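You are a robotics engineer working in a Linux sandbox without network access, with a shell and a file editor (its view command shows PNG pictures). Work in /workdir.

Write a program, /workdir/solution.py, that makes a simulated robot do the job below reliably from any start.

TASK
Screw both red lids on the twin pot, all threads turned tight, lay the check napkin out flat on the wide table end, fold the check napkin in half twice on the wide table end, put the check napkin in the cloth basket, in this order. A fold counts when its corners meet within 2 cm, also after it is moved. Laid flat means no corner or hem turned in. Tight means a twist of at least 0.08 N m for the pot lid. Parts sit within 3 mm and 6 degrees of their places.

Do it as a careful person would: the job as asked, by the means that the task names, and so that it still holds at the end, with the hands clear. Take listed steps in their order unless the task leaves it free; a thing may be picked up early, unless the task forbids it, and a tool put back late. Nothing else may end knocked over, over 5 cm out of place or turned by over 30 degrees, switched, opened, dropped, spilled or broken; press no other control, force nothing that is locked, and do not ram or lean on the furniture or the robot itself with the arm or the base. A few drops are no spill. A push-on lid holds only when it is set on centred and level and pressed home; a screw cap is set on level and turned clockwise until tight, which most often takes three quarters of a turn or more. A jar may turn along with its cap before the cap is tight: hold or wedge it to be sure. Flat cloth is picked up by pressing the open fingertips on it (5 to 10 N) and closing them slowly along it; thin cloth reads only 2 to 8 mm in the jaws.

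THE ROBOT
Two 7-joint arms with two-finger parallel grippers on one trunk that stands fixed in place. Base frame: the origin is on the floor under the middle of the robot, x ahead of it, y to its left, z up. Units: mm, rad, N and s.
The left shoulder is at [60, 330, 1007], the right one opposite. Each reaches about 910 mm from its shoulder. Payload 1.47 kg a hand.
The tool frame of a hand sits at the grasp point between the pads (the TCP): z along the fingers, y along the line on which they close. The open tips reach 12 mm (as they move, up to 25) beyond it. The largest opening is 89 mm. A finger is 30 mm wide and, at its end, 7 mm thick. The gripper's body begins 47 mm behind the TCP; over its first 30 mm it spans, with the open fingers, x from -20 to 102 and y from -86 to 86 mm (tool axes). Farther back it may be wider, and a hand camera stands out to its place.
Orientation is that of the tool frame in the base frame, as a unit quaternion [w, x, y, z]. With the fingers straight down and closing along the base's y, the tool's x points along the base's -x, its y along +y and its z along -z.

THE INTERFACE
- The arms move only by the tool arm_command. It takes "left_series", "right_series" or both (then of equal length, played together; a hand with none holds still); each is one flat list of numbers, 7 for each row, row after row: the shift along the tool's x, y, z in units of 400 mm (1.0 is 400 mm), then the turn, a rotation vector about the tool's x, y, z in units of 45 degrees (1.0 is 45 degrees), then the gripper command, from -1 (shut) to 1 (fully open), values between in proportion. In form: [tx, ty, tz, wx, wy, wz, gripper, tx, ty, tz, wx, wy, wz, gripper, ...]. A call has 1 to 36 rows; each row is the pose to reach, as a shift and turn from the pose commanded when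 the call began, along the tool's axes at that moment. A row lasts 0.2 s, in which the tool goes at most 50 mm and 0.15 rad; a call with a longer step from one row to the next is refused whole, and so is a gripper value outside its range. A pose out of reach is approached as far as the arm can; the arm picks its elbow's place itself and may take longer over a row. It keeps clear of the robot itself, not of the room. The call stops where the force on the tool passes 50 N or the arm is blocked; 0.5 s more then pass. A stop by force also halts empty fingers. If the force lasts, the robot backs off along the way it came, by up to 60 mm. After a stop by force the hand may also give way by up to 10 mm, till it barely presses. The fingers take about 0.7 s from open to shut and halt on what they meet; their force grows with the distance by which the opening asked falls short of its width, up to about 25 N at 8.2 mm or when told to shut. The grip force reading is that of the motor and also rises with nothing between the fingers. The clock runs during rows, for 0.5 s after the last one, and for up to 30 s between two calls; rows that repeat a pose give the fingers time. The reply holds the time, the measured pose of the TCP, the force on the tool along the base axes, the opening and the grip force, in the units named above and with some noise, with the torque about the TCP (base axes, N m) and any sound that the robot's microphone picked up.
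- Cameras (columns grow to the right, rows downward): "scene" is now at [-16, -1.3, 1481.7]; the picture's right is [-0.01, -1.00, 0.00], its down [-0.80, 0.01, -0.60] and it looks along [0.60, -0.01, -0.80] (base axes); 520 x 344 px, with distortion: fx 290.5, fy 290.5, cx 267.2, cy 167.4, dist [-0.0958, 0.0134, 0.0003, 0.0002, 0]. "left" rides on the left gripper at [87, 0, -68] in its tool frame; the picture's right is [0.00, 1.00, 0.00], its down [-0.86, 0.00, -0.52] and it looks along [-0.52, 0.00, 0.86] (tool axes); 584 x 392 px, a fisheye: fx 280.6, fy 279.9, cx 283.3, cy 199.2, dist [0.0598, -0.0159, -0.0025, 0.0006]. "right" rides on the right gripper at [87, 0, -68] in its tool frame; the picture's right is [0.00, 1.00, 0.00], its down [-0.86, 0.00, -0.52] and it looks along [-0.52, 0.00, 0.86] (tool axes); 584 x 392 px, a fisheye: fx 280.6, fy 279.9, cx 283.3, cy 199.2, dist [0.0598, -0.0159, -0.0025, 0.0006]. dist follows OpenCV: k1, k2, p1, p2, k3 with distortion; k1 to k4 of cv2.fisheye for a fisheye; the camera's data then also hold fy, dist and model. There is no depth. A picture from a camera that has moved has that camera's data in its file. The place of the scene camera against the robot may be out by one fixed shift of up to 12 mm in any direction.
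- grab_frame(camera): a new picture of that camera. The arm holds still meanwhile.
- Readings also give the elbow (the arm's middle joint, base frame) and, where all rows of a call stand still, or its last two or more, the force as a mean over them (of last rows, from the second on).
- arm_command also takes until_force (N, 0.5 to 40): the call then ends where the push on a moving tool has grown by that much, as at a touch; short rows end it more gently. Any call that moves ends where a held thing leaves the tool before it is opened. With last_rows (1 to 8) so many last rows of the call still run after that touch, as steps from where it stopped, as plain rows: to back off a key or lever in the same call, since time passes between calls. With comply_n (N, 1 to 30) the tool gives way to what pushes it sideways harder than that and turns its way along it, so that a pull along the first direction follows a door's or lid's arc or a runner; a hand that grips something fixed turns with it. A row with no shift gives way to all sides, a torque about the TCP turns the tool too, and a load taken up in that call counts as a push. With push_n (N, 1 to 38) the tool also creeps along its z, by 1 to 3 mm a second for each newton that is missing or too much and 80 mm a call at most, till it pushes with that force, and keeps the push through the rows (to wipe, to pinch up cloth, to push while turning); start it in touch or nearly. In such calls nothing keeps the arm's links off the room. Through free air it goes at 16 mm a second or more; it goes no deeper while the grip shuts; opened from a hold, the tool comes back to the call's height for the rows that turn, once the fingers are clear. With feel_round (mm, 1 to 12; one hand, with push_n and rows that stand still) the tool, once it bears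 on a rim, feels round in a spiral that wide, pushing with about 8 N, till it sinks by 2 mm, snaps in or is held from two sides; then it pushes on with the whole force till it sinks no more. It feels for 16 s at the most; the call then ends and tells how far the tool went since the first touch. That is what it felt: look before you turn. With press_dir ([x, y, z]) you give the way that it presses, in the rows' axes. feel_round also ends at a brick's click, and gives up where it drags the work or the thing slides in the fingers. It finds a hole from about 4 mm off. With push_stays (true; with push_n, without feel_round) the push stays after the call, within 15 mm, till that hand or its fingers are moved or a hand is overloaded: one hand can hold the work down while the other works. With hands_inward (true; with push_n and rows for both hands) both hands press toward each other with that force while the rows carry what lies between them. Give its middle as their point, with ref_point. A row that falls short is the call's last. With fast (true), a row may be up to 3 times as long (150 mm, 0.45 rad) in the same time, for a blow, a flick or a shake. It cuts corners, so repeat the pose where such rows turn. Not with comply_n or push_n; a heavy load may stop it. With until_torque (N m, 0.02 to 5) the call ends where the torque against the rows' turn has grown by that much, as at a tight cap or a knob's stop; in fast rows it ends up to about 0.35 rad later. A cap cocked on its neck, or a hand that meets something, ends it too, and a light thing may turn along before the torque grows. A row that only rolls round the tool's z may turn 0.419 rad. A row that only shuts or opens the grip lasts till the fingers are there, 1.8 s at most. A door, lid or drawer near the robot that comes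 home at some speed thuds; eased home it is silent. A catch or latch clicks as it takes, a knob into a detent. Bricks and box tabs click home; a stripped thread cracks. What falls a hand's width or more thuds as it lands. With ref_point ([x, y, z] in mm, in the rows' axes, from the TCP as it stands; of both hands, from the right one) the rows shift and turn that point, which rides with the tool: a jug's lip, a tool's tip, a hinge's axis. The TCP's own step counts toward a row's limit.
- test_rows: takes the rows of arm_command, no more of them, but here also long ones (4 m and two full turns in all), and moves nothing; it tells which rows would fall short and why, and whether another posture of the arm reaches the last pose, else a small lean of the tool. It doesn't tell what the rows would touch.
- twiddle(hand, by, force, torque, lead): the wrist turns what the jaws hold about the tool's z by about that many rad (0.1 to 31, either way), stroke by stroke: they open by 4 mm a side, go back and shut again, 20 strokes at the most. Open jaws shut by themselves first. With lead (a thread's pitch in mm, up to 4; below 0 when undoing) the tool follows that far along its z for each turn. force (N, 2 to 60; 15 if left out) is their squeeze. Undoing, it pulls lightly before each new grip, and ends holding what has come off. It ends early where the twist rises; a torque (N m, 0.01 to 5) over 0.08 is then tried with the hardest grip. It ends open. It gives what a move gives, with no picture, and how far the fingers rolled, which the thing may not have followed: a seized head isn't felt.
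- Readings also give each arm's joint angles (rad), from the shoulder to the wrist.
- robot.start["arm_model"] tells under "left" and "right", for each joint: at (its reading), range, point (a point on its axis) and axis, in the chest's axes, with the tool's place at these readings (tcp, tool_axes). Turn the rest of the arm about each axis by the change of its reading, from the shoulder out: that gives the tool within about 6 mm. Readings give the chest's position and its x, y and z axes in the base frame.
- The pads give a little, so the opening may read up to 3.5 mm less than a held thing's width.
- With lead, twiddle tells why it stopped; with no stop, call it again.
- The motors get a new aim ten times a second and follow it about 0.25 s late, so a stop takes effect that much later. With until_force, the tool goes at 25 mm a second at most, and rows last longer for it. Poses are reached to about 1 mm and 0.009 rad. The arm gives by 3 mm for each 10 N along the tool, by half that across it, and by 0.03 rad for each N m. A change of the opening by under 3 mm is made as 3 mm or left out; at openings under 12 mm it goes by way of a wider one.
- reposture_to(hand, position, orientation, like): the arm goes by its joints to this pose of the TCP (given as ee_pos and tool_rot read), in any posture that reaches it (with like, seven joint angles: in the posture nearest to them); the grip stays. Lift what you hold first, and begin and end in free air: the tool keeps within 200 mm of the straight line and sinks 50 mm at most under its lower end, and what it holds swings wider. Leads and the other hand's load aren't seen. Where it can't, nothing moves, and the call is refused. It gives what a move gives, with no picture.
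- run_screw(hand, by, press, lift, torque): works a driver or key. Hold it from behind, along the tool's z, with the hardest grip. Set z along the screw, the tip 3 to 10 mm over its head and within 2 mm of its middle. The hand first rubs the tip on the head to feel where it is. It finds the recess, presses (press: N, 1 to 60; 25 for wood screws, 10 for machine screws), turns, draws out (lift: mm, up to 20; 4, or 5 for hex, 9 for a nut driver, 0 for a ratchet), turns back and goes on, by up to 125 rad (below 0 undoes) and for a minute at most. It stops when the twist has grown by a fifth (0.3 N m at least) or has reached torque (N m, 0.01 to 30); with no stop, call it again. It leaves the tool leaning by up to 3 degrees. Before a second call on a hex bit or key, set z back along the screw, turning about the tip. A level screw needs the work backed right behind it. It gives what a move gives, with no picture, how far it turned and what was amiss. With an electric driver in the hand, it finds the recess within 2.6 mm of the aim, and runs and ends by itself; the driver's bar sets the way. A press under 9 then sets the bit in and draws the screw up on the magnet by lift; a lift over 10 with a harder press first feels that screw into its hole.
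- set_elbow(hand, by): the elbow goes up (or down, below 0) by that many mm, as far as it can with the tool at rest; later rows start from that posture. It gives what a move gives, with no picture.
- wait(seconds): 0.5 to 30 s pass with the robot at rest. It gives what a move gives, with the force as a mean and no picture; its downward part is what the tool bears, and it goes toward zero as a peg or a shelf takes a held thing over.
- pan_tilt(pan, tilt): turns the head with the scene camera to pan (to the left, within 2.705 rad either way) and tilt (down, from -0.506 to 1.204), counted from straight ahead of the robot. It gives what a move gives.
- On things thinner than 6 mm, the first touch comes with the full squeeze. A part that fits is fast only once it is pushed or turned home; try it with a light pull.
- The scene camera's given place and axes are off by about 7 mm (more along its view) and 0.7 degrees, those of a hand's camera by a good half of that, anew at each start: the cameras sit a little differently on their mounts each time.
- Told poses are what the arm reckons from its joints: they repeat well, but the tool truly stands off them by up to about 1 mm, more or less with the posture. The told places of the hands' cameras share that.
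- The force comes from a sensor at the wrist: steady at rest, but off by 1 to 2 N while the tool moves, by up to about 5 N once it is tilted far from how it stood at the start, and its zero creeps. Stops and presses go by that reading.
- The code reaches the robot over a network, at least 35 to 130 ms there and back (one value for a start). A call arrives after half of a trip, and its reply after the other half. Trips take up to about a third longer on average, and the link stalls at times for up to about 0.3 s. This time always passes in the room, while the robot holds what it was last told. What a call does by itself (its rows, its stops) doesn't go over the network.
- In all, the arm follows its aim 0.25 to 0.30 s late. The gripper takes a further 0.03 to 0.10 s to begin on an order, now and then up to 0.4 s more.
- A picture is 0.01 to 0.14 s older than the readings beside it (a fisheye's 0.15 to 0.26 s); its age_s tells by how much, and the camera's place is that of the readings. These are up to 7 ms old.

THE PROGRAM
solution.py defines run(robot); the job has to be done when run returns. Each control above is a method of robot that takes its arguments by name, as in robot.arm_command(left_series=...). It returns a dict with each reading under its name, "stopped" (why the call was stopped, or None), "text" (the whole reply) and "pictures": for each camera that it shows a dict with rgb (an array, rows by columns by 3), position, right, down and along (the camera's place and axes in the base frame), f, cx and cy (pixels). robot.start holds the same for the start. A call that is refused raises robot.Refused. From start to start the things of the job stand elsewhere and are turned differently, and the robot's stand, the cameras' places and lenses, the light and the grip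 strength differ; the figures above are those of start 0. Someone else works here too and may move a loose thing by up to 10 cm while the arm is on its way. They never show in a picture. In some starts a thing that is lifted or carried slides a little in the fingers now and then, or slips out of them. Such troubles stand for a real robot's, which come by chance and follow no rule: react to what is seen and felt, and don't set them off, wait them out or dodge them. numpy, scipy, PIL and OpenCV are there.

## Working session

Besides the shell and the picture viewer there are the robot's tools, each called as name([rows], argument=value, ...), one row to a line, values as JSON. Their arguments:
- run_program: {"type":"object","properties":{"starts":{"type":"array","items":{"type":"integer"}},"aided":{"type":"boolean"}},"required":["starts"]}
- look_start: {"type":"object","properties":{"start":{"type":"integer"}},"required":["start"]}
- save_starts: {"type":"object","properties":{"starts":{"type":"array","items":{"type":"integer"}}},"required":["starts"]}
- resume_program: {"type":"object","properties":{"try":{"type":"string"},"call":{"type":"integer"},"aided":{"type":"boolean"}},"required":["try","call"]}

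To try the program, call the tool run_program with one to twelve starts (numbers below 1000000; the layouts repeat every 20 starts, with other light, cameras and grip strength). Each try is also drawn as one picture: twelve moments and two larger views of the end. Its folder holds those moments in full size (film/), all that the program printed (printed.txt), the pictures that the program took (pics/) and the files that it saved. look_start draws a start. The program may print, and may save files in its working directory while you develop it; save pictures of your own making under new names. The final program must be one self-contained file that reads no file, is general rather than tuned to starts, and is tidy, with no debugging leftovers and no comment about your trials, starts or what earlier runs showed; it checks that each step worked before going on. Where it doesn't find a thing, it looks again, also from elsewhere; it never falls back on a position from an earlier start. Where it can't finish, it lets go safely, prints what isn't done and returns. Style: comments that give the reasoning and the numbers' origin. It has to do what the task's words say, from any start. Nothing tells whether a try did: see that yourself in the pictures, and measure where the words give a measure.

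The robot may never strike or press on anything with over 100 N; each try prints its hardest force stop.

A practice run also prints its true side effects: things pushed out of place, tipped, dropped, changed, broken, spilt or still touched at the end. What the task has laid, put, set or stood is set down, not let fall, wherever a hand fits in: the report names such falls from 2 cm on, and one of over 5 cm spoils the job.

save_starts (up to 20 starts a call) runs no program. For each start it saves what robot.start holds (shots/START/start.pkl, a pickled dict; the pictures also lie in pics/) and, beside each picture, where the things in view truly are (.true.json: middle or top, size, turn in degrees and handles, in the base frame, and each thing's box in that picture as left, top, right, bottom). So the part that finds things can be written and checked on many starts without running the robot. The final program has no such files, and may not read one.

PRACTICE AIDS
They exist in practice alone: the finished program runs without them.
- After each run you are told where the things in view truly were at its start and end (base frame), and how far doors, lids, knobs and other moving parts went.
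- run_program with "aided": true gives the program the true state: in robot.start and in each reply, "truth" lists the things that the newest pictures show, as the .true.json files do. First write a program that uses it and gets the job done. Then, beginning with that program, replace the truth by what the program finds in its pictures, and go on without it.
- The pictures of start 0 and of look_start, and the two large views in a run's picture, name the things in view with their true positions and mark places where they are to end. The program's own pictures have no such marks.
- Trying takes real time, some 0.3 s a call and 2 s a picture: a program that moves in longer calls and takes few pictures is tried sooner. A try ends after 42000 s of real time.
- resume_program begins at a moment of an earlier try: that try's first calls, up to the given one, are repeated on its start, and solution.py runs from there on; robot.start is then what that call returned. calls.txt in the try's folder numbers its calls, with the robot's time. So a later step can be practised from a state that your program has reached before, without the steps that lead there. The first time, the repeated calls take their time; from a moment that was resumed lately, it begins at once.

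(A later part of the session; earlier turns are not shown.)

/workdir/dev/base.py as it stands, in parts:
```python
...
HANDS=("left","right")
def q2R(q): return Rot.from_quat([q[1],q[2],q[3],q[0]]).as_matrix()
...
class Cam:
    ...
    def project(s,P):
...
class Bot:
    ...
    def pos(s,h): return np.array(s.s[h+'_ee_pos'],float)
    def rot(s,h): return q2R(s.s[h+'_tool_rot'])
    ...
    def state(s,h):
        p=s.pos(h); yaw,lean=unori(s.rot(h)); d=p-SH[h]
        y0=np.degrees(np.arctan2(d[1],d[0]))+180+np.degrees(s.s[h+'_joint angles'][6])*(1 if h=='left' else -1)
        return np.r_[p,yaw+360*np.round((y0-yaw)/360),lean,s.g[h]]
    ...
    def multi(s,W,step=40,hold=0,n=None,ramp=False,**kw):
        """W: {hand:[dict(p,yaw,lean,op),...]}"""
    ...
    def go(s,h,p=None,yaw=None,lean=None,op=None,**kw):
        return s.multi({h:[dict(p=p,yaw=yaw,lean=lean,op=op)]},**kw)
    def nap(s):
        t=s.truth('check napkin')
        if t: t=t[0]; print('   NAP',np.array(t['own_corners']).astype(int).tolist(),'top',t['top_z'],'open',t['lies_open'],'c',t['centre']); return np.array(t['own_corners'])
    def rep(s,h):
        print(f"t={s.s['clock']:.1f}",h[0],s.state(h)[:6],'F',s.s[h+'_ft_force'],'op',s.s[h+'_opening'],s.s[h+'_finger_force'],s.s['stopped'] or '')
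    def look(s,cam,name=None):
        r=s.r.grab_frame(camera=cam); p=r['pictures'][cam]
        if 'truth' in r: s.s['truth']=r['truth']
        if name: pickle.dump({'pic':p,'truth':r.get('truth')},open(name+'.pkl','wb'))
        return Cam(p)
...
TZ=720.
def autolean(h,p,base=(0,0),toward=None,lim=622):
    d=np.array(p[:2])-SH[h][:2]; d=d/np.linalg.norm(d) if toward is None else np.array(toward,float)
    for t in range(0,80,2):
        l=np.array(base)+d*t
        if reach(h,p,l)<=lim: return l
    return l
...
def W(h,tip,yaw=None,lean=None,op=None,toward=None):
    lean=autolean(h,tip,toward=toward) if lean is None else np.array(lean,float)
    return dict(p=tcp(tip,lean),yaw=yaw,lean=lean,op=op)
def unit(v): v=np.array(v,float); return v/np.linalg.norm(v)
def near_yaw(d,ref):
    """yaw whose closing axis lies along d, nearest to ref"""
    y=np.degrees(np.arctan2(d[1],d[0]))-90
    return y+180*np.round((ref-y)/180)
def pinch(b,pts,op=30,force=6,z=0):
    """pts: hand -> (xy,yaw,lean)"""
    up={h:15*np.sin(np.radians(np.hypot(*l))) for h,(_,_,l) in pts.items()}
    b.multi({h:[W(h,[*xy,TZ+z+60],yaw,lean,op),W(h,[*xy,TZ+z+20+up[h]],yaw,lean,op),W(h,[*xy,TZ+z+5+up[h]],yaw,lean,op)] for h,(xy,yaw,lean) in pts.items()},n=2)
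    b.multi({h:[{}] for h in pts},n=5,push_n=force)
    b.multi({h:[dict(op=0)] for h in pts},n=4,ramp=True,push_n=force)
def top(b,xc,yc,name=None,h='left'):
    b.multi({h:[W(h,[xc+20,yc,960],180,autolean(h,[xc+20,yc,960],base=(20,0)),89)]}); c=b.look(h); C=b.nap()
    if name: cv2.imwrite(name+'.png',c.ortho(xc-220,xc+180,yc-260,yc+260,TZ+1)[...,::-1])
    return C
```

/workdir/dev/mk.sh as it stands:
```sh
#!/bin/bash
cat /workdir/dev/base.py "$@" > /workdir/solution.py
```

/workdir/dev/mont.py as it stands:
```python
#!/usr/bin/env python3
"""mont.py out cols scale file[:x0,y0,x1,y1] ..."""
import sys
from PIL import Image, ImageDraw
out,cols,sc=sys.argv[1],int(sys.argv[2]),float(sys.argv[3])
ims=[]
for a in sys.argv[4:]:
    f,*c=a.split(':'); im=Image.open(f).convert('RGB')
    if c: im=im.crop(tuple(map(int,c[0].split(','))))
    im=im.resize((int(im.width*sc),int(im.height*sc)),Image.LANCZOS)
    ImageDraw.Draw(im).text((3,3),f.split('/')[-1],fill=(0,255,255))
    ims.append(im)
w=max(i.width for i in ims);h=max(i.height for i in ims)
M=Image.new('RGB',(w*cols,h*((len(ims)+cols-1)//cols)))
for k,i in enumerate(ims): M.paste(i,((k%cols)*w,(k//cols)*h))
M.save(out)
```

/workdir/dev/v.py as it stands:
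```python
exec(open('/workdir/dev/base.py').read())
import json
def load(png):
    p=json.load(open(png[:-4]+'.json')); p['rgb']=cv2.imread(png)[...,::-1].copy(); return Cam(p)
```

```bash
cd /workdir; R=runs/008_start1; head -n 40 $R/printed.txt | cut -c1-230; dev/mont.py pics/a.png 4 0.7 $(ls $R/pics/*.png | tail -n +4|head -8)
```

```text
t=3.0 r [ 680.5 -419.6  899.9   90.2   -0.2   -0. ] F [0.0, -0.3, 0.5] op 88.8 0.1 
t=6.0 r [ 680.1 -419.3  900.4  180.     0.     0. ] F [0.0, -0.2, 0.4] op 88.8 0.0 
t=9.1 r [ 680.1 -419.9  899.7  269.8    0.2   -0.1] F [-0.1, 0.0, 0.4] op 88.8 0.1 
t=11.1 r [ 628.2 -463.7  850.   270.     0.2   -0.1] F [0.1, 0.0, 0.2] op 72.0 0.1 
t=13.5 r [ 627.1 -466.4  749.4  270.     0.2   -0.1] F [-0.2, -0.2, 0.1] op 72.0 0.1 
t=15.3 r [ 627.3 -466.3  749.6  270.     0.2   -0.1] F [-1.0, -0.3, 2.5] op 57.7 27.6 
    [('twin po', [733.0, -419.0, 759.0], -90.0, 0), ('pot lid', [627.0, -375.0, 731.0], -90.0, 0), ('pot lid', [627.0, -465.0, 731.0], -90.0, 0), ('pot tra', [678.0, -420.0, 726.0], -90.0, 0)]
t=16.7 r [ 627.6 -464.6  859.7  270.     0.     0. ] F [-0.1, -0.4, 0.5] op 57.7 27.6 
t=19.0 r [ 733.8 -459.6  860.1  324.     0.     0.1] F [0.0, -0.1, 0.1] op 57.7 27.1 
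t=20.7 r [ 732.7 -459.   825.3  323.9    0.     0.1] F [0.0, -0.2, 0.3] op 57.7 27.1 
t=22.3 r [ 733.3 -459.   815.3  323.9    0.     0.1] F [0.1, -0.2, 0.9] op 57.7 27.0 stopped in row 5 (right hand): the force on the tool changed by as much as was asked; the commanded pose now lies on the row's line, as far along
    [('twin po', [733.0, -419.0, 759.0], -90.0, 0), ('pot lid', [627.0, -375.0, 731.0], -90.0, 0), ('pot lid', [732.0, -458.0, 801.0], -36.0, 0), ('pot tra', [678.0, -420.0, 726.0], -90.0, 0)]
t=23.7 r [ 734.  -458.9  815.   323.8    0.2   -0.2] F [-1.2, 0.3, 6.9] op 57.7 27.3 
    [('twin po', [733.0, -419.0, 759.0], -90.0, 0), ('pot lid', [627.0, -375.0, 731.0], -90.0, 0), ('pot lid', [733.0, -458.0, 801.0], -36.0, 0), ('pot tra', [678.0, -420.0, 726.0], -90.0, 0)]
t=25.5 r [ 732.9 -460.9  808.1  284.    -0.1   -0.2] F [-5.2, -2.1, 6.4] op 57.7 27.2 
   tq [0.01, 0.08, 0.03]
    [('twin po', [732.0, -419.0, 759.0], -90.0, 0), ('pot lid', [628.0, -375.0, 731.0], -90.0, 0), ('pot lid', [733.0, -460.0, 794.0], -76.0, 0), ('pot tra', [678.0, -419.0, 726.0], -90.0, 0)]
t=27.2 r [ 732.8 -460.6  807.6  244.1   -0.1   -0.2] F [-4.7, -2.5, 5.3] op 57.7 27.6 
   tq [0.05, 0.01, 0.04]
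    [('twin po', [733.0, -418.0, 759.0], -89.0, 0), ('pot lid', [628.0, -375.0, 731.0], -90.0, 0), ('pot lid', [733.0, -459.0, 793.0], -116.0, 0), ('pot tra', [678.0, -419.0, 726.0], -90.0, 0)]
t=29.0 r [ 732.9 -459.8  807.1  204.1   -0.2   -0.2] F [-2.0, -1.5, 4.5] op 57.7 27.3 
   tq [0.02, 0.05, 0.03]
    [('twin po', [733.0, -418.0, 759.0], -89.0, 0), ('pot lid', [628.0, -375.0, 731.0], -90.0, 0), ('pot lid', [734.0, -459.0, 793.0], -156.0, 0), ('pot tra', [678.0, -419.0, 726.0], -90.0, 0)]
t=30.8 r [ 733.1 -459.4  806.5  164.1   -0.    -0.1] F [-2.2, -0.5, 4.9] op 57.7 27.1 
   tq [0.0, 0.1, 0.04]
    [('twin po', [734.0, -418.0, 759.0], -89.0, 0), ('pot lid', [628.0, -374.0, 731.0], -90.0, 0), ('pot lid', [734.0, -459.0, 793.0], 164.0, 0), ('pot tra', [678.0, -419.0, 726.0], -90.0, 0)]
t=32.6 r [ 734.  -458.6  806.4  124.1   -0.1   -0.1] F [-2.4, -0.2, 4.6] op 57.7 27.4 
   tq [-0.01, 0.09, 0.03]
    [('twin po', [734.0, -418.0, 759.0], -89.0, 0), ('pot lid', [628.0, -374.0, 731.0], -90.0, 0), ('pot lid', [734.0, -459.0, 792.0], 124.0, 0), ('pot tra', [678.0, -419.0, 726.0], -90.0, 0)]
t=34.4 r [ 734.5 -458.4  805.9   83.8    0.1   -0.2] F [-0.7, -0.6, 6.5] op 57.7 27.5 
   tq [0.02, 0.14, 0.02]
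    [('twin po', [734.0, -418.0, 759.0], -89.0, 0), ('pot lid', [628.0, -374.0, 731.0], -90.0, 0), ('pot lid', [734.0, -459.0, 792.0], 84.0, 0), ('pot tra', [678.0, -419.0, 726.0], -90.0, 0)]
t=36.1 r [ 734.6 -458.9  805.4   44.     0.1   -0.1] F [2.3, -1.1, 5.3] op 57.7 27.6 
   tq [0.11, 0.22, 0.03]
    [('twin po', [734.0, -418.0, 759.0], -89.0, 0), ('pot lid', [628.0, -374.0, 731.0], -90.0, 0), ('pot lid', [734.0, -459.0, 791.0], 44.0, 0), ('pot tra', [678.0, -419.0, 726.0], -90.0, 0)]
t=37.9 r [ 734.8 -459.4  804.9    4.1    0.3   -0.1] F [1.0, -0.7, 5.7] op 57.7 27.0 
   tq [0.07, 0.01, 0.03]
    [('twin po', [734.0, -418.0, 759.0], -89.0, 0), ('pot lid', [628.0, -374.0, 731.0], -90.0, 0), ('pot lid', [734.0, -459.0, 791.0], 4.0, 0), ('pot tra', [678.0, -419.0, 726.0], -90.0, 0)]
t=40.5 r [ 734.7 -459.3  804.1    4.1    0.3   -0.1] F [0.3, -0.2, 0.3] op 68.3 0.1 
t=41.5 r [ 732.7 -459.   848.9    4.1    0.    -0.1] F [-0.3, -0.4, 0.0] op 68.3 0.1 
```

View /workdir/pics/a.png

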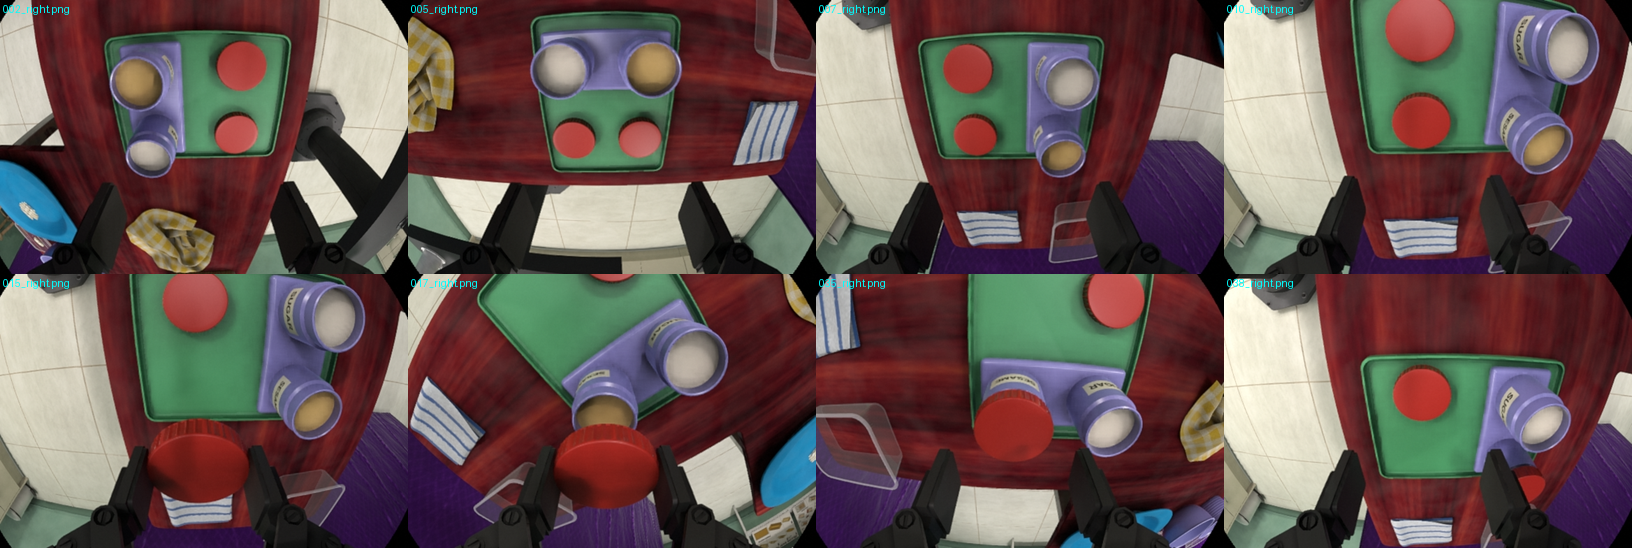

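```bash
cd /workdir
grep -n "37.9" runs/008_start1/calls.txt; cat > dev/e8.py <<'EOF'
def run(robot):
    import time
    b=Bot(robot); t=time.time(); h='right'; b.g[h]=50/44.5-1
    def T(): print('   tq',b.s[h+'_ft_torque'],b.s[h+'_ee_pos'][2],b.s[h+'_ft_force'],round(b.state(h)[3]),[(x['centre'],x['yaw']) for x in b.s['truth'] if 'pot' in x['name'] and x['centre'][1]<-400],(b.s['stopped'] or '')[:90])
    b.rep=lambda h:None
    b.go(h,op=67,hold=1); b.go(h,yaw=200); b.go(h,op=45,hold=2); T()
    b.go(h,n=6,push_n=15); T()
    for i in range(14):
        b.go(h,yaw=b.state(h)[3]-10,n=2,hold=2,push_n=15); T()
        if b.s[h+'_ft_torque'][2]>0.4: break
    b.go(h,op=67,hold=2); T()
    print(time.time()-t)
EOF
dev/mk.sh dev/e8.py
```

```text
25:25 37.9 s arm_command
```

resume_program(try="008_start1", call=25, aided=true)

```text
start 1: the program ran to its end; ended at 60 s after 11 calls; force stops 0; side effects: none; picture: runs/009_start1/film.png
truly, at the start (base frame, mm): twin pot middle [733.0, -419.0, 759.0], turned -90.0 degrees; pot lid middle [627.0, -375.0, 731.0], turned -90.0 degrees; pot lid middle [628.0, -465.0, 731.0], turned -90.0 degrees; check napkin middle [731.0, -79.0, 739.0], its own corners [[668.0, -26.0, 724.0], [710.0, -160.0, 731.0], [683.0, -190.0, 738.0], [775.0, -6.0, 721.0]], 30% lying open; wide table end top [715.0, -100.0, 720.0], turned 90.0 degrees; cloth basket top [667.0, 238.0, 724.0], turned -89.0 degrees; cloth basket middle [667.0, 238.0, 737.0], turned -89.0 degrees; dish cloth middle [631.0, -701.0, 723.0], its own corners [[694.0, -757.0, 721.0], [695.0, -750.0, 723.0], [692.0, -750.0, 724.0], [689.0, -755.0, 725.0]], 27% lying open
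truly, at the end (base frame, mm): twin pot middle [736.0, -418.0, 759.0], turned -89.0 degrees; pot lid middle [629.0, -374.0, 731.0], turned -90.0 degrees; pot lid middle [736.0, -459.0, 790.0], turned -51.0 degrees; check napkin middle [731.0, -79.0, 739.0], its own corners [[668.0, -26.0, 724.0], [710.0, -160.0, 731.0], [683.0, -190.0, 738.0], [775.0, -6.0, 721.0]], 30% lying open; wide table end top [715.0, -100.0, 720.0], turned 90.0 degrees; cloth basket top [667.0, 238.0, 724.0], turned -89.0 degrees; pot tray middle [679.0, -419.0, 726.0], turned -90.0 degrees; food container middle [810.0, -690.0, 746.0], turned 94.0 degrees; dish cloth middle [631.0, -701.0, 723.0], its own corners [[694.0, -757.0, 721.0], [695.0, -750.0, 723.0], [692.0, -750.0, 724.0], [689.0, -755.0, 725.0]], 27% lying open; cloth basket middle [667.0, 238.0, 737.0], turned -89.0 degrees; square plate middle [1080.0, -201.0, 738.0], turned 90.0 degrees
   tq [-0.03, 0.0, 0.01] 799.5 [0.6, -2.6, 1.0] 200 [([733.0, -418.0, 759.0], -89.0), ([734.0, -459.0, 791.0], 4.0), ([678.0, -419.0, 726.0], -90.0)] 
   tq [0.01, 0.25, 0.03] 799.3 [-7.4, -1.3, 15.3] 200 [([734.0, -418.0, 759.0], -89.0), ([734.0, -459.0, 791.0], 4.0), ([679.0, -419.0, 726.0], -90.0)] 
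   tq [0.1, 0.12, 0.03] 799.2 [-5.8, -1.7, 14.7] 190 [([734.0, -418.0, 759.0], -89.0), ([735.0, -459.0, 791.0], -6.0), ([679.0, -419.0, 726.0], -90.0)] 
   tq [0.07, 0.07, 0.03] 799.1 [-3.3, -1.5, 13.3] 180 [([735.0, -418.0, 759.0], -89.0), ([735.0, -459.0, 790.0], -16.0), ([679.0, -419.0, 726.0], -90.0)] 
   tq [0.09, 0.12, 0.05] 799.0 [-4.2, -0.9, 15.1] 170 [([735.0, -418.0, 759.0], -89.0), ([736.0, -459.0, 790.0], -26.0), ([679.0, -419.0, 726.0], -90.0)] 
   tq [-0.18, 0.12, 0.11] 798.8 [-4.6, -0.3, 15.2] 160 [([735.0, -418.0, 759.0], -89.0), ([736.0, -459.0, 790.0], -36.0), ([679.0, -419.0, 726.0], -90.0)] 
   tq [-0.2, 0.15, 0.16] 798.7 [-2.1, -0.7, 14.4] 150 [([736.0, -418.0, 759.0], -89.0), ([736.0, -459.0, 790.0], -46.0), ([679.0, -419.0, 726.0], -90.0)] 
   tq [-0.16, 0.17, 0.55] 798.1 [-1.8, -2.3, 14.4] 141 [([736.0, -418.0, 759.0], -89.0), ([736.0, -459.0, 790.0], -51.0), ([679.0, -419.0, 726.0], -90.0)] 
   tq [-0.02, 0.03, 0.02] 798.3 [0.1, 0.0, 0.2] 141 [([736.0, -418.0, 759.0], -89.0), ([736.0, -459.0, 790.0], -51.0), ([679.0, -419.0, 726.0], -90.0)] 
46.83281946182251
```

```bash
cd /workdir
python3 - <<'EOF'
exec(open('/workdir/dev/v.py').read())
ims=[]
for f in ['runs/008_start1/pics/002_right.png','runs/002_start0/pics/008_right.png','shots/2/pics/000_left.png']:
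    c=load(f); im=c.rgb[235:345,110:470]; im=(255*(im/255.)**0.6).astype(np.uint8)
    ims.append(cv2.resize(im,None,fx=3,fy=3,interpolation=cv2.INTER_CUBIC))
cv2.imwrite('pics/a.png',np.vstack(ims)[...,::-1])
for i in range(20):
    s=pickle.load(open(f'shots/{i}/start.pkl','rb')); o=[]
    for h in HANDS:
        c=Cam(s['pictures'][h]); R=q2R(s[h+'_tool_rot']); p=np.array(s[h+'_ee_pos'])
        o.append((R.T@(c.pos-p),c.f,c.c,c.rgb.shape))
    if i<8: print(i,o,s['pictures']['scene']['f'],s['pictures']['scene']['position'],s['left_opening'])
EOF
```

```text
0 [(array([ 87.2,  -0.3, -68.7]), array([280.6, 279.9]), array([283.3, 199.2]), (392, 584, 3)), (array([ 86.3,   0.5, -67.7]), array([280.6, 279.9]), array([283.3, 199.2]), (392, 584, 3))] 290.5 [ -16.    -1.3 1481.7] 88.8
1 [(array([ 86.1,  -0.8, -69.1]), array([280.6, 279.9]), array([283.3, 199.2]), (392, 584, 3)), (array([ 86.9,   0.6, -67.7]), array([280.6, 279.9]), array([283.3, 199.2]), (392, 584, 3))] 241.0 [ -10.9    5.7 1488.4] 88.8
2 [(array([ 85.5,  -0.2, -69. ]), array([280.6, 279.9]), array([283.3, 199.2]), (392, 584, 3)), (array([ 87.5,   0. , -67.5]), array([280.6, 279.9]), array([283.3, 199.2]), (392, 584, 3))] 293.5 [ -18.8   -7.3 1478.9] 88.8
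3 [(array([ 85.8,   0.4, -69.3]), array([280.6, 279.9]), array([283.3, 199.2]), (392, 584, 3)), (array([ 87.3,   0. , -67.8]), array([280.6, 279.9]), array([283.3, 199.2]), (392, 584, 3))] 245.7 [ -13.7   16.8 1486.7] 88.8
4 [(array([ 85.6,   0. , -68.8]), array([280.6, 279.9]), array([283.3, 199.2]), (392, 584, 3)), (array([ 87.4,  -0.2, -67.7]), array([280.6, 279.9]), array([283.3, 199.2]), (392, 584, 3))] 295.3 [  -5.6   -0.1 1495.9] 88.8
5 [(array([ 86. ,   0.8, -68.9]), array([280.6, 279.9]), array([283.3, 199.2]), (392, 584, 3)), (array([ 86.9,  -0.6, -67.8]), array([280.6, 279.9]), array([283.3, 199.2]), (392, 584, 3))] 305.3 [ -15.7   -4.7 1482.2] 88.8
6 [(array([ 86.4,  -1. , -69. ]), array([280.6, 279.9]), array([283.3, 199.2]), (392, 584, 3)), (array([ 86.4,   0.8, -67.8]), array([280.6, 279.9]), array([283.3, 199.2]), (392, 584, 3))] 301.5 [ -14.     7.3 1484.6] 88.7
7 [(array([ 85.8,   0.8, -69.3]), array([280.6, 279.9]), array([283.3, 199.2]), (392, 584, 3)), (array([ 87.4,  -0.8, -67.8]), array([280.6, 279.9]), array([283.3, 199.2]), (392, 584, 3))] 304.1 [ -13.3    5.9 1485.2] 88.9
```

View /workdir/pics/a.png

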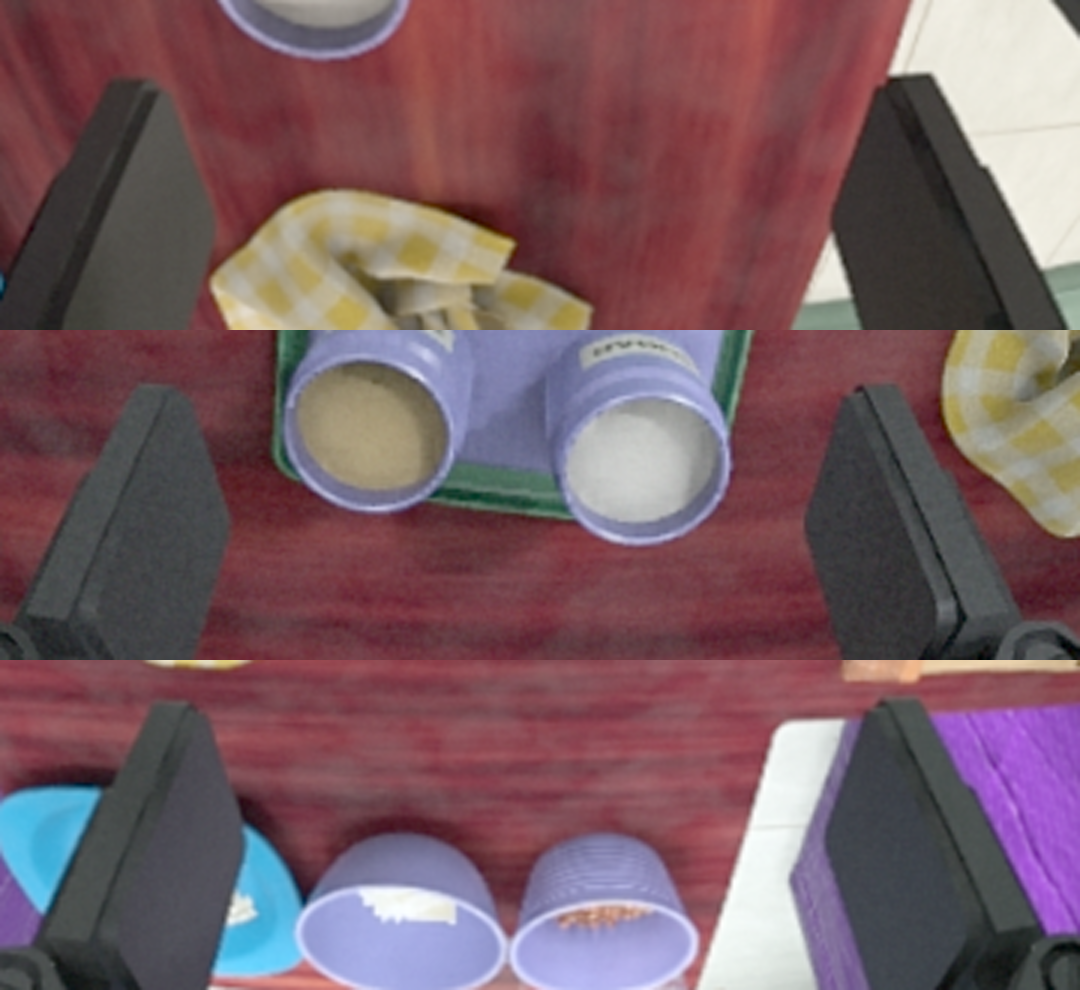

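```bash
cd /workdir; cat >> dev/base.py <<'EOF'
SG={'left':1,'right':-1}
def both(f): return {h:f(h,s) for h,s in SG.items()}
def mid(b): return (b.pos('left')+b.pos('right'))/2
def tip(b,h): return b.pos(h)+25*b.rot(h)[:,2]
def stretch(b,more=45):
    b.multi(both(lambda h,s:[dict(p=b.pos(h)+[0,s*more,0])]),step=5,until_force=1.2)
    return (tip(b,'left')[1]-tip(b,'right')[1])/2
def xlean(h,p): return autolean(h,p,toward=(1,0))
def park(b): b.multi(both(lambda h,s:[dict(p=b.pos(h)+[0,0,60]),dict(p=[420,s*300,950],lean=(0,0),yaw=180)]),step=45)
EOF
cat > dev/e9.py <<'EOF'
def run(robot):
    import time
    b=Bot(robot); t=time.time(); rep=b.rep; b.rep=lambda h:(rep(h) if b.s['stopped'] and 'changed by' not in b.s['stopped'] else None)
    def ops(): print('  op',b.s['left_opening'],b.s['right_opening'],'t',b.s['clock'])
    xc=715; yc=-113; xf=xc-180
    C=b.nap()
    b.multi({'left':[dict(p=[450,200,1000],yaw=260)],'right':[dict(p=[450,-300,1000],yaw=180)]})
    p=C[2,:2]+[7,6]
    pinch(b,{'right':(p,180,xlean('right',[*p,TZ]))},op=36); ops()
    b.multi({'right':[W('right',[xf+120,yc,950]),W('right',[xf+70,yc+130,1215])]},step=45,hold=2)
    b.multi({'right':[W('right',[xf+70,yc-210,980])]},step=30); b.look('scene'); C=b.nap()
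    p=C[0,:2]+[0,-34]
    pinch(b,{'left':(p,180,xlean('left',[*p,TZ]))}); ops(); b.nap()
    b.multi(both(lambda h,s:[W(h,[xc,yc+s*190,980],yaw=180)]),step=35); w=stretch(b)-6; print('w',w); b.nap()
    b.multi(both(lambda h,s:[W(h,[xf-30,yc+s*w,800])]),step=30); b.look('scene'); b.nap()
    b.multi({'left':[W('left',[xf-10,yc+160,745])]},step=25); b.go('left',op=40)
    C=b.nap()
    b.multi({'left':[W('left',[xf-10,yc+160,830]),W('left',[*C[3,:2],830],yaw=236)]}); b.look('left'); C=b.nap()
    e1=unit([-np.sin(np.radians(34)),-np.cos(np.radians(34))]); e2=np.array([e1[1],-e1[0]])
    p=C[3,:2]+20*e1+20*e2
    pinch(b,{'left':(p,near_yaw(e2,270),(0,0))}); ops(); b.nap()
    b.multi(both(lambda h,s:[W(h,[xf+40,yc+s*150,900],yaw=270 if s>0 else 180),W(h,[xf-10,yc+s*165,1000])]),step=35); w=stretch(b)-3; print('w',w); b.nap()
    b.multi(both(lambda h,s:[W(h,[xf-30,yc+s*w,930]),W(h,[xf+250,yc+s*w,760],toward=(1,0)),W(h,[xf+275,yc+s*w,735],toward=(1,0))]),step=25); b.nap(); b.look('scene')
    b.multi(both(lambda h,s:[dict(op=35)])); park(b)
    top(b,xc,yc,'flat1','right'); ops()
    print(time.time()-t)
EOF
dev/mk.sh dev/e9.py
```

```text
(no output)
```

run_program(starts=[1], aided=true)

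```text
start 1: the program ran to its end; ended at 64 s after 29 calls; force stops 0; side effects: none; picture: runs/010_start1/film.png
truly, at the start (base frame, mm): twin pot middle [733.0, -419.0, 759.0], turned -90.0 degrees; pot lid middle [627.0, -375.0, 731.0], turned -90.0 degrees; pot lid middle [628.0, -465.0, 731.0], turned -90.0 degrees; check napkin middle [731.0, -79.0, 739.0], its own corners [[668.0, -26.0, 724.0], [710.0, -160.0, 731.0], [683.0, -190.0, 738.0], [775.0, -6.0, 721.0]], 30% lying open; wide table end top [715.0, -100.0, 720.0], turned 90.0 degrees; cloth basket top [667.0, 238.0, 724.0], turned -89.0 degrees; cloth basket middle [667.0, 238.0, 737.0], turned -89.0 degrees; dish cloth middle [631.0, -701.0, 723.0], its own corners [[694.0, -757.0, 721.0], [695.0, -750.0, 723.0], [692.0, -750.0, 724.0], [689.0, -755.0, 725.0]], 27% lying open
truly, at the end (base frame, mm): twin pot middle [733.0, -419.0, 759.0], turned -90.0 degrees; pot lid middle [627.0, -375.0, 731.0], turned -90.0 degrees; pot lid middle [628.0, -465.0, 731.0], turned -90.0 degrees; check napkin middle [674.0, -258.0, 730.0], its own corners [[686.0, -56.0, 721.0], [607.0, -320.0, 737.0], [842.0, -300.0, 750.0], [621.0, -261.0, 720.0]], 33% lying open; wide table end top [715.0, -100.0, 720.0], turned 90.0 degrees; cloth basket top [667.0, 238.0, 724.0], turned -89.0 degrees; cloth basket middle [667.0, 238.0, 737.0], turned -89.0 degrees; pot tray middle [678.0, -420.0, 726.0], turned -90.0 degrees; wide bowl middle [1062.0, 24.0, 761.0], turned 90.0 degrees; pastry wrapper middle [1062.0, 15.0, 730.0], its own corners [[1091.0, 4.0, 732.0], [1075.0, 40.0, 728.0], [1036.0, 28.0, 726.0], [1053.0, -15.0, 730.0]], 100% lying open; pastry wrapper middle [1066.0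, 3.0, 729.0], its own corners [[1094.0, -14.0, 735.0], [1087.0, 25.0, 728.0], [1039.0, 19.0, 725.0], [1043.0, -18.0, 729.0]], 100% lying open; square plate middle [1080.0, -201.0, 738.0], turned 90.0 degrees; pastry wrapper middle [1069.0, 16.0, 730.0], its own corners [[1105.0, 13.0, 734.0], [1077.0, 47.0, 726.0], [1035.0, 22.0, 726.0], [1057.0, -15.0, 730.0]], 100% lying open; pastry wrapper middle [1075.0, -1.0, 728.0], its own corners [[1099.0, -16.0, 739.0], [1101.0, 21.0, 726.0], [1045.0, 16.0, 725.0], [1054.0, -21.0, 730.0]], 100% lying open
   NAP [[668, -26, 724], [710, -160, 731], [683, -190, 738], [775, -6, 721]] top 788.0 open 0.3 c [731.0, -79.0, 739.0]
  op 88.8 2.0 t 14.4
   NAP [[650, -10, 722], [602, -337, 737], [599, -323, 978], [686, -209, 721]] top 991.0 open 0.19 c [649.0, -220.0, 794.0]
  op 0.0 2.0 t 28.8
   NAP [[652, -8, 721], [598, -332, 737], [599, -322, 978], [683, -212, 721]] top 991.0 open 0.19 c [647.0, -216.0, 794.0]
w 203.75247360012537
   NAP [[647, -19, 721], [701, -345, 740], [710, -322, 979], [696, -222, 721]] top 992.0 open 0.23 c [701.0, -229.0, 792.0]
   NAP [[652, -22, 721], [699, -342, 731], [499, -317, 800], [695, -222, 721]] top 813.0 open 0.31 c [657.0, -237.0, 737.0]
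   NAP [[652, -22, 721], [699, -342, 731], [500, -317, 800], [695, -222, 721]] top 813.0 open 0.31 c [657.0, -237.0, 737.0]
   NAP [[652, -22, 721], [699, -342, 731], [500, -317, 800], [695, -222, 721]] top 813.0 open 0.31 c [657.0, -237.0, 737.0]
  op 14.8 2.0 t 45.4
   NAP [[652, -22, 721], [699, -342, 731], [500, -317, 800], [695, -222, 721]] top 813.0 open 0.31 c [657.0, -237.0, 737.0]
w 206.47489999579145
   NAP [[698, -68, 721], [524, -352, 761], [520, -322, 999], [609, -260, 721]] top 1012.0 open 0.22 c [595.0, -251.0, 802.0]
   NAP [[686, -56, 721], [607, -320, 737], [805, -322, 734], [621, -261, 720]] top 754.0 open 0.33 c [674.0, -258.0, 730.0]
   NAP [[686, -56, 721], [607, -320, 737], [842, -300, 750], [621, -261, 720]] top 754.0 open 0.33 c [674.0, -258.0, 730.0]
  op 34.7 88.8 t 64.3
336.78797364234924
```

```bash
cd /workdir; R=runs/010_start1; tail -1 $R/calls.txt; dev/mont.py pics/a.png 3 0.8 $(ls $R/pics/*.png | tail -n +4|head -4) $R/flat1.png
```

```text
29 64.4 s grab_frame
```

View /workdir/pics/a.png

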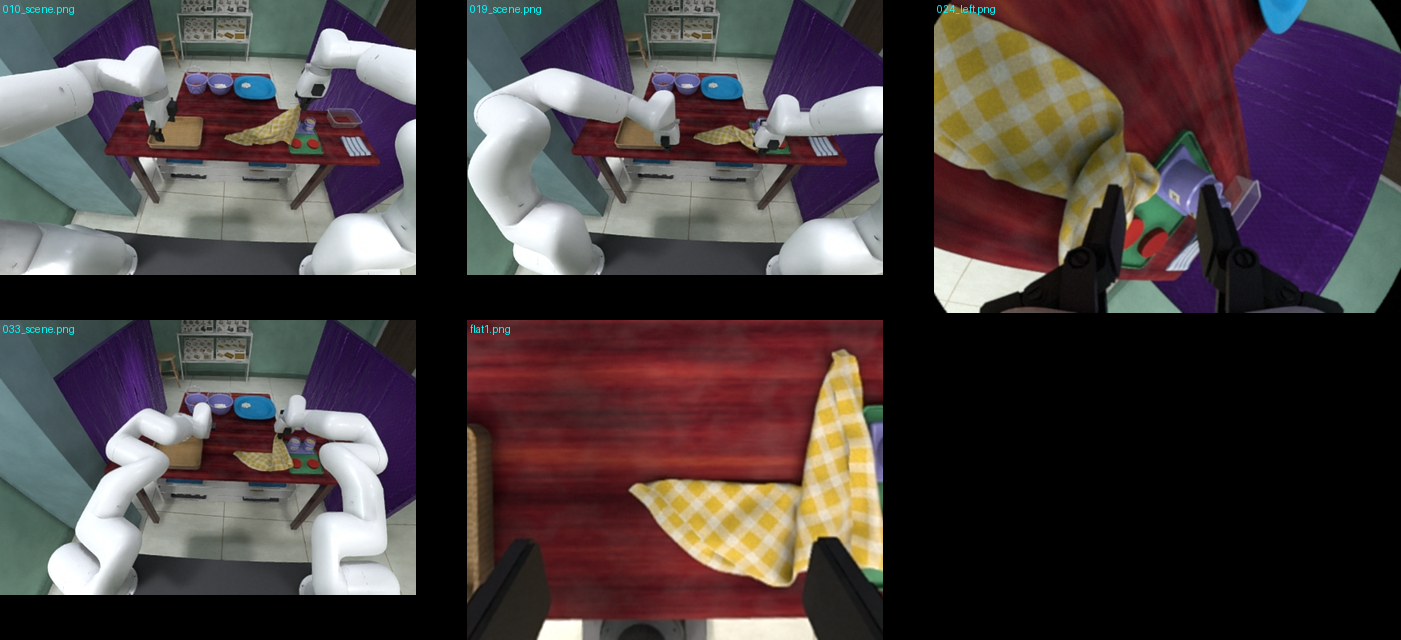

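```bash
cd /workdir; head -14 runs/010_start1/calls.txt | tr '\n' ';'; python3 - <<'EOF'
s=open('dev/base.py').read()
s=s.replace("def q2R","LOG=[]\ndef log(*a):\n    if not LOG: LOG.append(open('log.txt','w'))\n    print(*a,file=LOG[0],flush=True)\ndef q2R",1)
s=s.replace("print(f\"t={s.s['clock']:.1f}\"","log(f\"t={s.s['clock']:.1f}\"").replace("s.s['stopped'] or '')","(s.s['stopped'] or '')[:110])")
s=s.replace("print('   NAP'","log('   NAP'")
open('dev/base.py','w').write(s)
EOF
cat > dev/e10.py <<'EOF'
def run(robot):
    import time
    b=Bot(robot); t=time.time(); h='left'
    C=b.nap(); p=C[0,:2]+[0,-34]; lean=xlean('left',[*p,TZ]); log(lean)
    b.multi({h:[W(h,[*p,TZ+60],180,lean,30)]}); b.look(h)
    b.multi({h:[W(h,[*p,TZ+5],180,lean,30)]},n=3); b.look(h)
    b.go(h,n=5,push_n=6); b.look(h)
    for op in (22,14,0):
        b.go(h,op=op,n=2,ramp=True,push_n=6); b.look(h); b.nap()
EOF
dev/mk.sh dev/e10.py
```

```text
1 7.5 s arm_command;2 10.7 s arm_command;3 12.3 s arm_command;4 14.4 s arm_command;5 18.0 s arm_command;6 21.4 s arm_command;7 21.4 s grab_frame;8 25.0 s arm_command;9 26.6 s arm_command;10 28.8 s arm_command;11 31.2 s arm_command;12 32.9 s arm_command;13 35.6 s arm_command;14 35.7 s grab_frame;
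```

resume_program(try="010_start1", call=7, aided=true)

```text
start 1: the program ran to its end; ended at 31 s after 12 calls; force stops 0; side effects: cover cloth is still touched; picture: runs/011_start1/film.png
truly, at the start (base frame, mm): twin pot middle [733.0, -419.0, 759.0], turned -90.0 degrees; pot lid middle [627.0, -375.0, 731.0], turned -90.0 degrees; pot lid middle [628.0, -465.0, 731.0], turned -90.0 degrees; check napkin middle [731.0, -79.0, 739.0], its own corners [[668.0, -26.0, 724.0], [710.0, -160.0, 731.0], [683.0, -190.0, 738.0], [775.0, -6.0, 721.0]], 30% lying open; wide table end top [715.0, -100.0, 720.0], turned 90.0 degrees; cloth basket top [667.0, 238.0, 724.0], turned -89.0 degrees; cloth basket middle [667.0, 238.0, 737.0], turned -89.0 degrees; dish cloth middle [631.0, -701.0, 723.0], its own corners [[694.0, -757.0, 721.0], [695.0, -750.0, 723.0], [692.0, -750.0, 724.0], [689.0, -755.0, 725.0]], 27% lying open
truly, at the end (base frame, mm): twin pot middle [733.0, -419.0, 759.0], turned -90.0 degrees; pot lid middle [627.0, -375.0, 731.0], turned -90.0 degrees; pot lid middle [628.0, -465.0, 731.0], turned -90.0 degrees; check napkin middle [646.0, -217.0, 794.0], its own corners [[647.0, -21.0, 732.0], [598.0, -332.0, 737.0], [599.0, -322.0, 978.0], [682.0, -212.0, 721.0]], 19% lying open; wide table end top [715.0, -100.0, 720.0], turned 90.0 degrees; cloth basket top [667.0, 238.0, 724.0], turned -89.0 degrees; cloth basket middle [667.0, 238.0, 737.0], turned -89.0 degrees; pot tray middle [678.0, -420.0, 726.0], turned -90.0 degrees; wide bowl middle [1062.0, 24.0, 761.0], turned 90.0 degrees
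```

```bash
cd /workdir; R=runs/011_start1; cat $R/log.txt; dev/mont.py pics/a.png 6 0.9 $(ls $R/pics/*left.png | tail -n 6 | sed 's/$/:130,100,450,392/')
```

```text
   NAP [[650, -10, 722], [602, -337, 737], [599, -323, 978], [686, -209, 721]] top 991.0 open 0.19 c [649.0, -220.0, 794.0]
[2. 0.]
t=24.2 l [649.8 -44.  805.5 179.9   1.7   0.1] F [0.4, 0.1, 0.5] op 30.0 0.0 
t=25.5 l [648.  -44.6 748.9 180.1   2.1  -0.2] F [0.0, -0.2, 0.5] op 30.0 0.1 
t=27.1 l [649.7 -44.7 746.8 180.1   2.3  -0.5] F [-0.5, 0.1, 6.0] op 30.0 0.4 
t=28.3 l [650.2 -45.8 747.3 180.1   2.2  -0.3] F [0.1, -0.7, 5.6] op 20.7 0.7 
   NAP [[648, -16, 721], [598, -333, 737], [599, -322, 978], [686, -210, 721]] top 991.0 open 0.19 c [649.0, -220.0, 794.0]
t=29.8 l [650.1 -45.5 747.2 180.1   2.3  -0.6] F [0.6, -0.8, 6.4] op 12.3 0.5 
   NAP [[646, -20, 725], [598, -333, 737], [599, -322, 978], [685, -210, 721]] top 991.0 open 0.19 c [648.0, -219.0, 794.0]
t=31.2 l [649.8 -45.3 746.4 180.1   2.2  -0.3] F [0.5, -0.8, 5.0] op 0.0 22.4 
   NAP [[647, -21, 732], [598, -332, 737], [599, -322, 978], [682, -212, 721]] top 991.0 open 0.19 c [646.0, -217.0, 794.0]
```

View /workdir/pics/a.png

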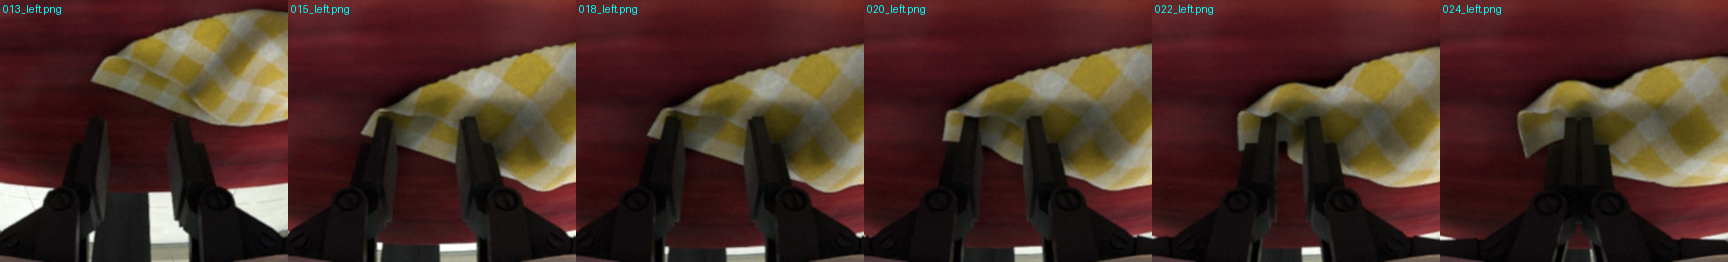

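```bash
cd /workdir
cat > dev/cal.py <<'EOF'
exec(open('/workdir/dev/v.py').read())
from scipy.optimize import least_squares
from scipy.ndimage import map_coordinates, gaussian_filter
AX=np.array([[0,1,0],[-np.cos(np.radians(31.2)),0,-np.sin(np.radians(31.2))],[-np.sin(np.radians(31.2)),0,np.cos(np.radians(31.2))]])
def toolcam(pic,m=np.zeros(6)):
    c=Cam(pic); c.pos=np.array([87.,0,-68])+m[:3]; c.R=AX@Rot.from_rotvec(m[3:]).as_matrix().T; return c
def edges(half,g):
    E=[]
    for s in (1,-1):
        for a,b_,n in (((15,half+1.5,12+g[0]),(15,half+5.5,12+g[0]),4),((12,half+g[1],12),(-10,half+g[1],12),10),((-15,half+g[2],8),(-15,half+g[2],-14),10),((15,half+7+g[3],10),(15,half+7+g[3],-1),7)):
            P=np.linspace(a,b_,n); d=unit(np.subtract(b_,a))
            for p in P: E.append((p*[1,s,1],d*[1,s,1],np.array([0,s*(half+3),0.])))
    return [np.array(x) for x in zip(*E)]
def measure(pic,half,g):
    c=toolcam(pic); P,D,I=edges(half,g); uv=c.project(P); t=c.project(P+D)-uv; t/=np.linalg.norm(t,axis=1,keepdims=True)
    n=t[:,::-1]*[1,-1]; n*=np.sign(((uv-c.project(I))*n).sum(1))[:,None]
    im=pic['rgb'].astype(np.float32); f=gaussian_filter(np.sqrt(2*im.max(2)-im.min(2)),0.7)
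    S=lambda q:map_coordinates(f,[q[...,1],q[...,0]],order=1,mode='nearest')
    out=uv.copy(); w=np.zeros(len(uv))
    for side in (P[:,1]>0,P[:,1]<0):
        sh=np.stack(np.meshgrid(np.arange(-24,25),np.arange(-24,25)),-1).reshape(-1,1,2)
        q=uv[side]+sh; sc=(np.clip(S(q+1.5*n[side])-S(q-1.5*n[side]),-1,2)-0.15*np.clip(S(q-3*n[side])-8,0,9)).sum(1)
        q=uv[side]+sh[sc.argmax()]; o=np.arange(-3,3.01,.1)
        Q=q[:,None]+o[None,:,None]*n[side][:,None]; gr=S(Q+.8*n[side][:,None])-S(Q-.8*n[side][:,None])
        k=gr.argmax(1); out[side]=Q[np.arange(len(k)),k]; w[side]=(gr.max(1)>0.7)&(k>0)&(k<len(o)-1)
    return out,n,w
def fit(pic,half,g,M):
    uv,n,w=M; P=edges(half,g)[0]
    r=lambda m:np.r_[w*((toolcam(pic,m).project(P)-uv)*n).sum(1),m[:3]/3,m[3:]/0.005]
    s=least_squares(r,np.zeros(6),loss='soft_l1',f_scale=.5,x_scale=[1,1,1,.005,.005,.005]); return s.x,r(s.x)[:-6]
if __name__=='__main__':
    D=[]
    for i in range(20):
        s=pickle.load(open(f'shots/{i}/start.pkl','rb'))
        for h in HANDS: D.append((s['pictures'][h],s[h+'_opening']/2))
    R=q2R(s['right_tool_rot']); print((Cam(s['pictures']['right']).R@R).round(4).tolist())
    g=np.zeros(4); ims=[]
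    for it in range(3):
        Ms=[measure(p,h,g) for p,h in D]; F=[fit(p,h,g,M) for (p,h),M in zip(D,Ms)]
        X=np.array([f[0] for f in F]); Rr=np.array([f[1] for f in F])
        print('mean',np.round(X.mean(0)*[1,1,1,57,57,57],2).tolist(),'sd',np.round(X.std(0)*[1,1,1,57,57,57],2).tolist(),'rms',np.round(np.sqrt((Rr**2).mean(1)),2).tolist()[:14])
        print(np.round(np.median(Rr,0),1).tolist()[:31])
        def rg(gg): 
            return np.concatenate([M[2]*((toolcam(p,x).project(edges(h,gg)[0])-M[0])*M[1]).sum(1) for (p,h),M,x in zip(D,Ms,X-X.mean(0))])
        g=least_squares(rg,g,loss='soft_l1').x; print('g',g.round(2).tolist())
    for k in (0,3,9):
        p,h=D[k]; im=cv2.resize((255*(p['rgb'][235:345,110:470]/255.)**0.6).astype(np.uint8),None,fx=3,fy=3,interpolation=cv2.INTER_CUBIC)
        for q in toolcam(p,X[k]).project(edges(h,g)[0]): cv2.circle(im,tuple(np.round((q-[110,235]+.5)*3-.5).astype(int)),1,(255,255,0),-1)
        ims.append(im)
    cv2.imwrite('pics/a.png',np.vstack(ims)[...,::-1])
EOF
time python3 dev/cal.py
```

```text
[[-0.0008, 1.0, -0.001], [-0.8554, -0.0012, -0.518], [-0.518, 0.0004, 0.8554]]
mean [-2.33, -0.24, 2.95, -0.03, 0.01, 0.01] sd [2.64, 2.25, 4.27, 0.15, 0.05, 0.16] rms [0.43, 0.39, 0.41, 0.4, 0.49, 0.54, 0.43, 0.52, 0.5, 0.43, 0.84, 0.49, 3.28, 0.48]
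[0.9, 0.9, 0.7, 0.6, -0.2, -0.4, -0.3, -0.3, -0.3, -0.3, -0.3, -0.3, -0.3, -0.2, 0.1, 0.2, 0.1, 0.2, 0.2, 0.2, 0.3, 0.3, 0.3, 0.3, 0.0, -0.2, -0.2, -0.2, -0.2, -0.3, -0.3]
g [-0.84, 1.55, 1.16, 1.8]
mean [0.02, -0.26, 0.05, -0.02, -0.01, -0.0] sd [2.74, 2.33, 4.44, 0.16, 0.04, 0.17] rms [0.62, 0.47, 0.56, 0.35, 0.53, 0.44, 0.59, 0.57, 0.59, 0.59, 0.57, 0.55, 0.47, 0.54]
[2.8, -0.0, 0.0, -0.2, 0.1, -0.1, -0.1, -0.1, -0.0, -0.0, -0.1, -0.1, -0.0, -0.1, -0.1, -0.0, -0.0, -0.1, -0.0, 0.0, -0.0, 0.0, 0.1, 0.0, 0.0, -0.0, -0.1, -0.1, -0.0, -0.1, -0.2]
g [-1.0, 1.55, 1.15, 1.83]
mean [-0.02, -0.25, -0.02, -0.02, 0.0, -0.0] sd [2.74, 2.33, 4.44, 0.16, 0.04, 0.16] rms [0.61, 0.44, 0.56, 0.34, 0.47, 0.44, 0.57, 0.55, 0.58, 0.55, 0.51, 0.52, 0.37, 0.52]
[2.6, -0.2, -0.1, -0.3, 0.2, -0.0, -0.0, -0.0, 0.0, 0.1, -0.0, -0.0, 0.0, -0.0, -0.0, -0.0, 0.0, -0.1, -0.1, 0.0, -0.0, 0.0, 0.0, 0.0, 0.1, 0.0, 0.0, 0.0, -0.0, -0.1, -0.1]
g [-0.99, 1.55, 1.15, 1.83]
real	0m8.942s
user	0m8.442s
sys	0m0.505s
```

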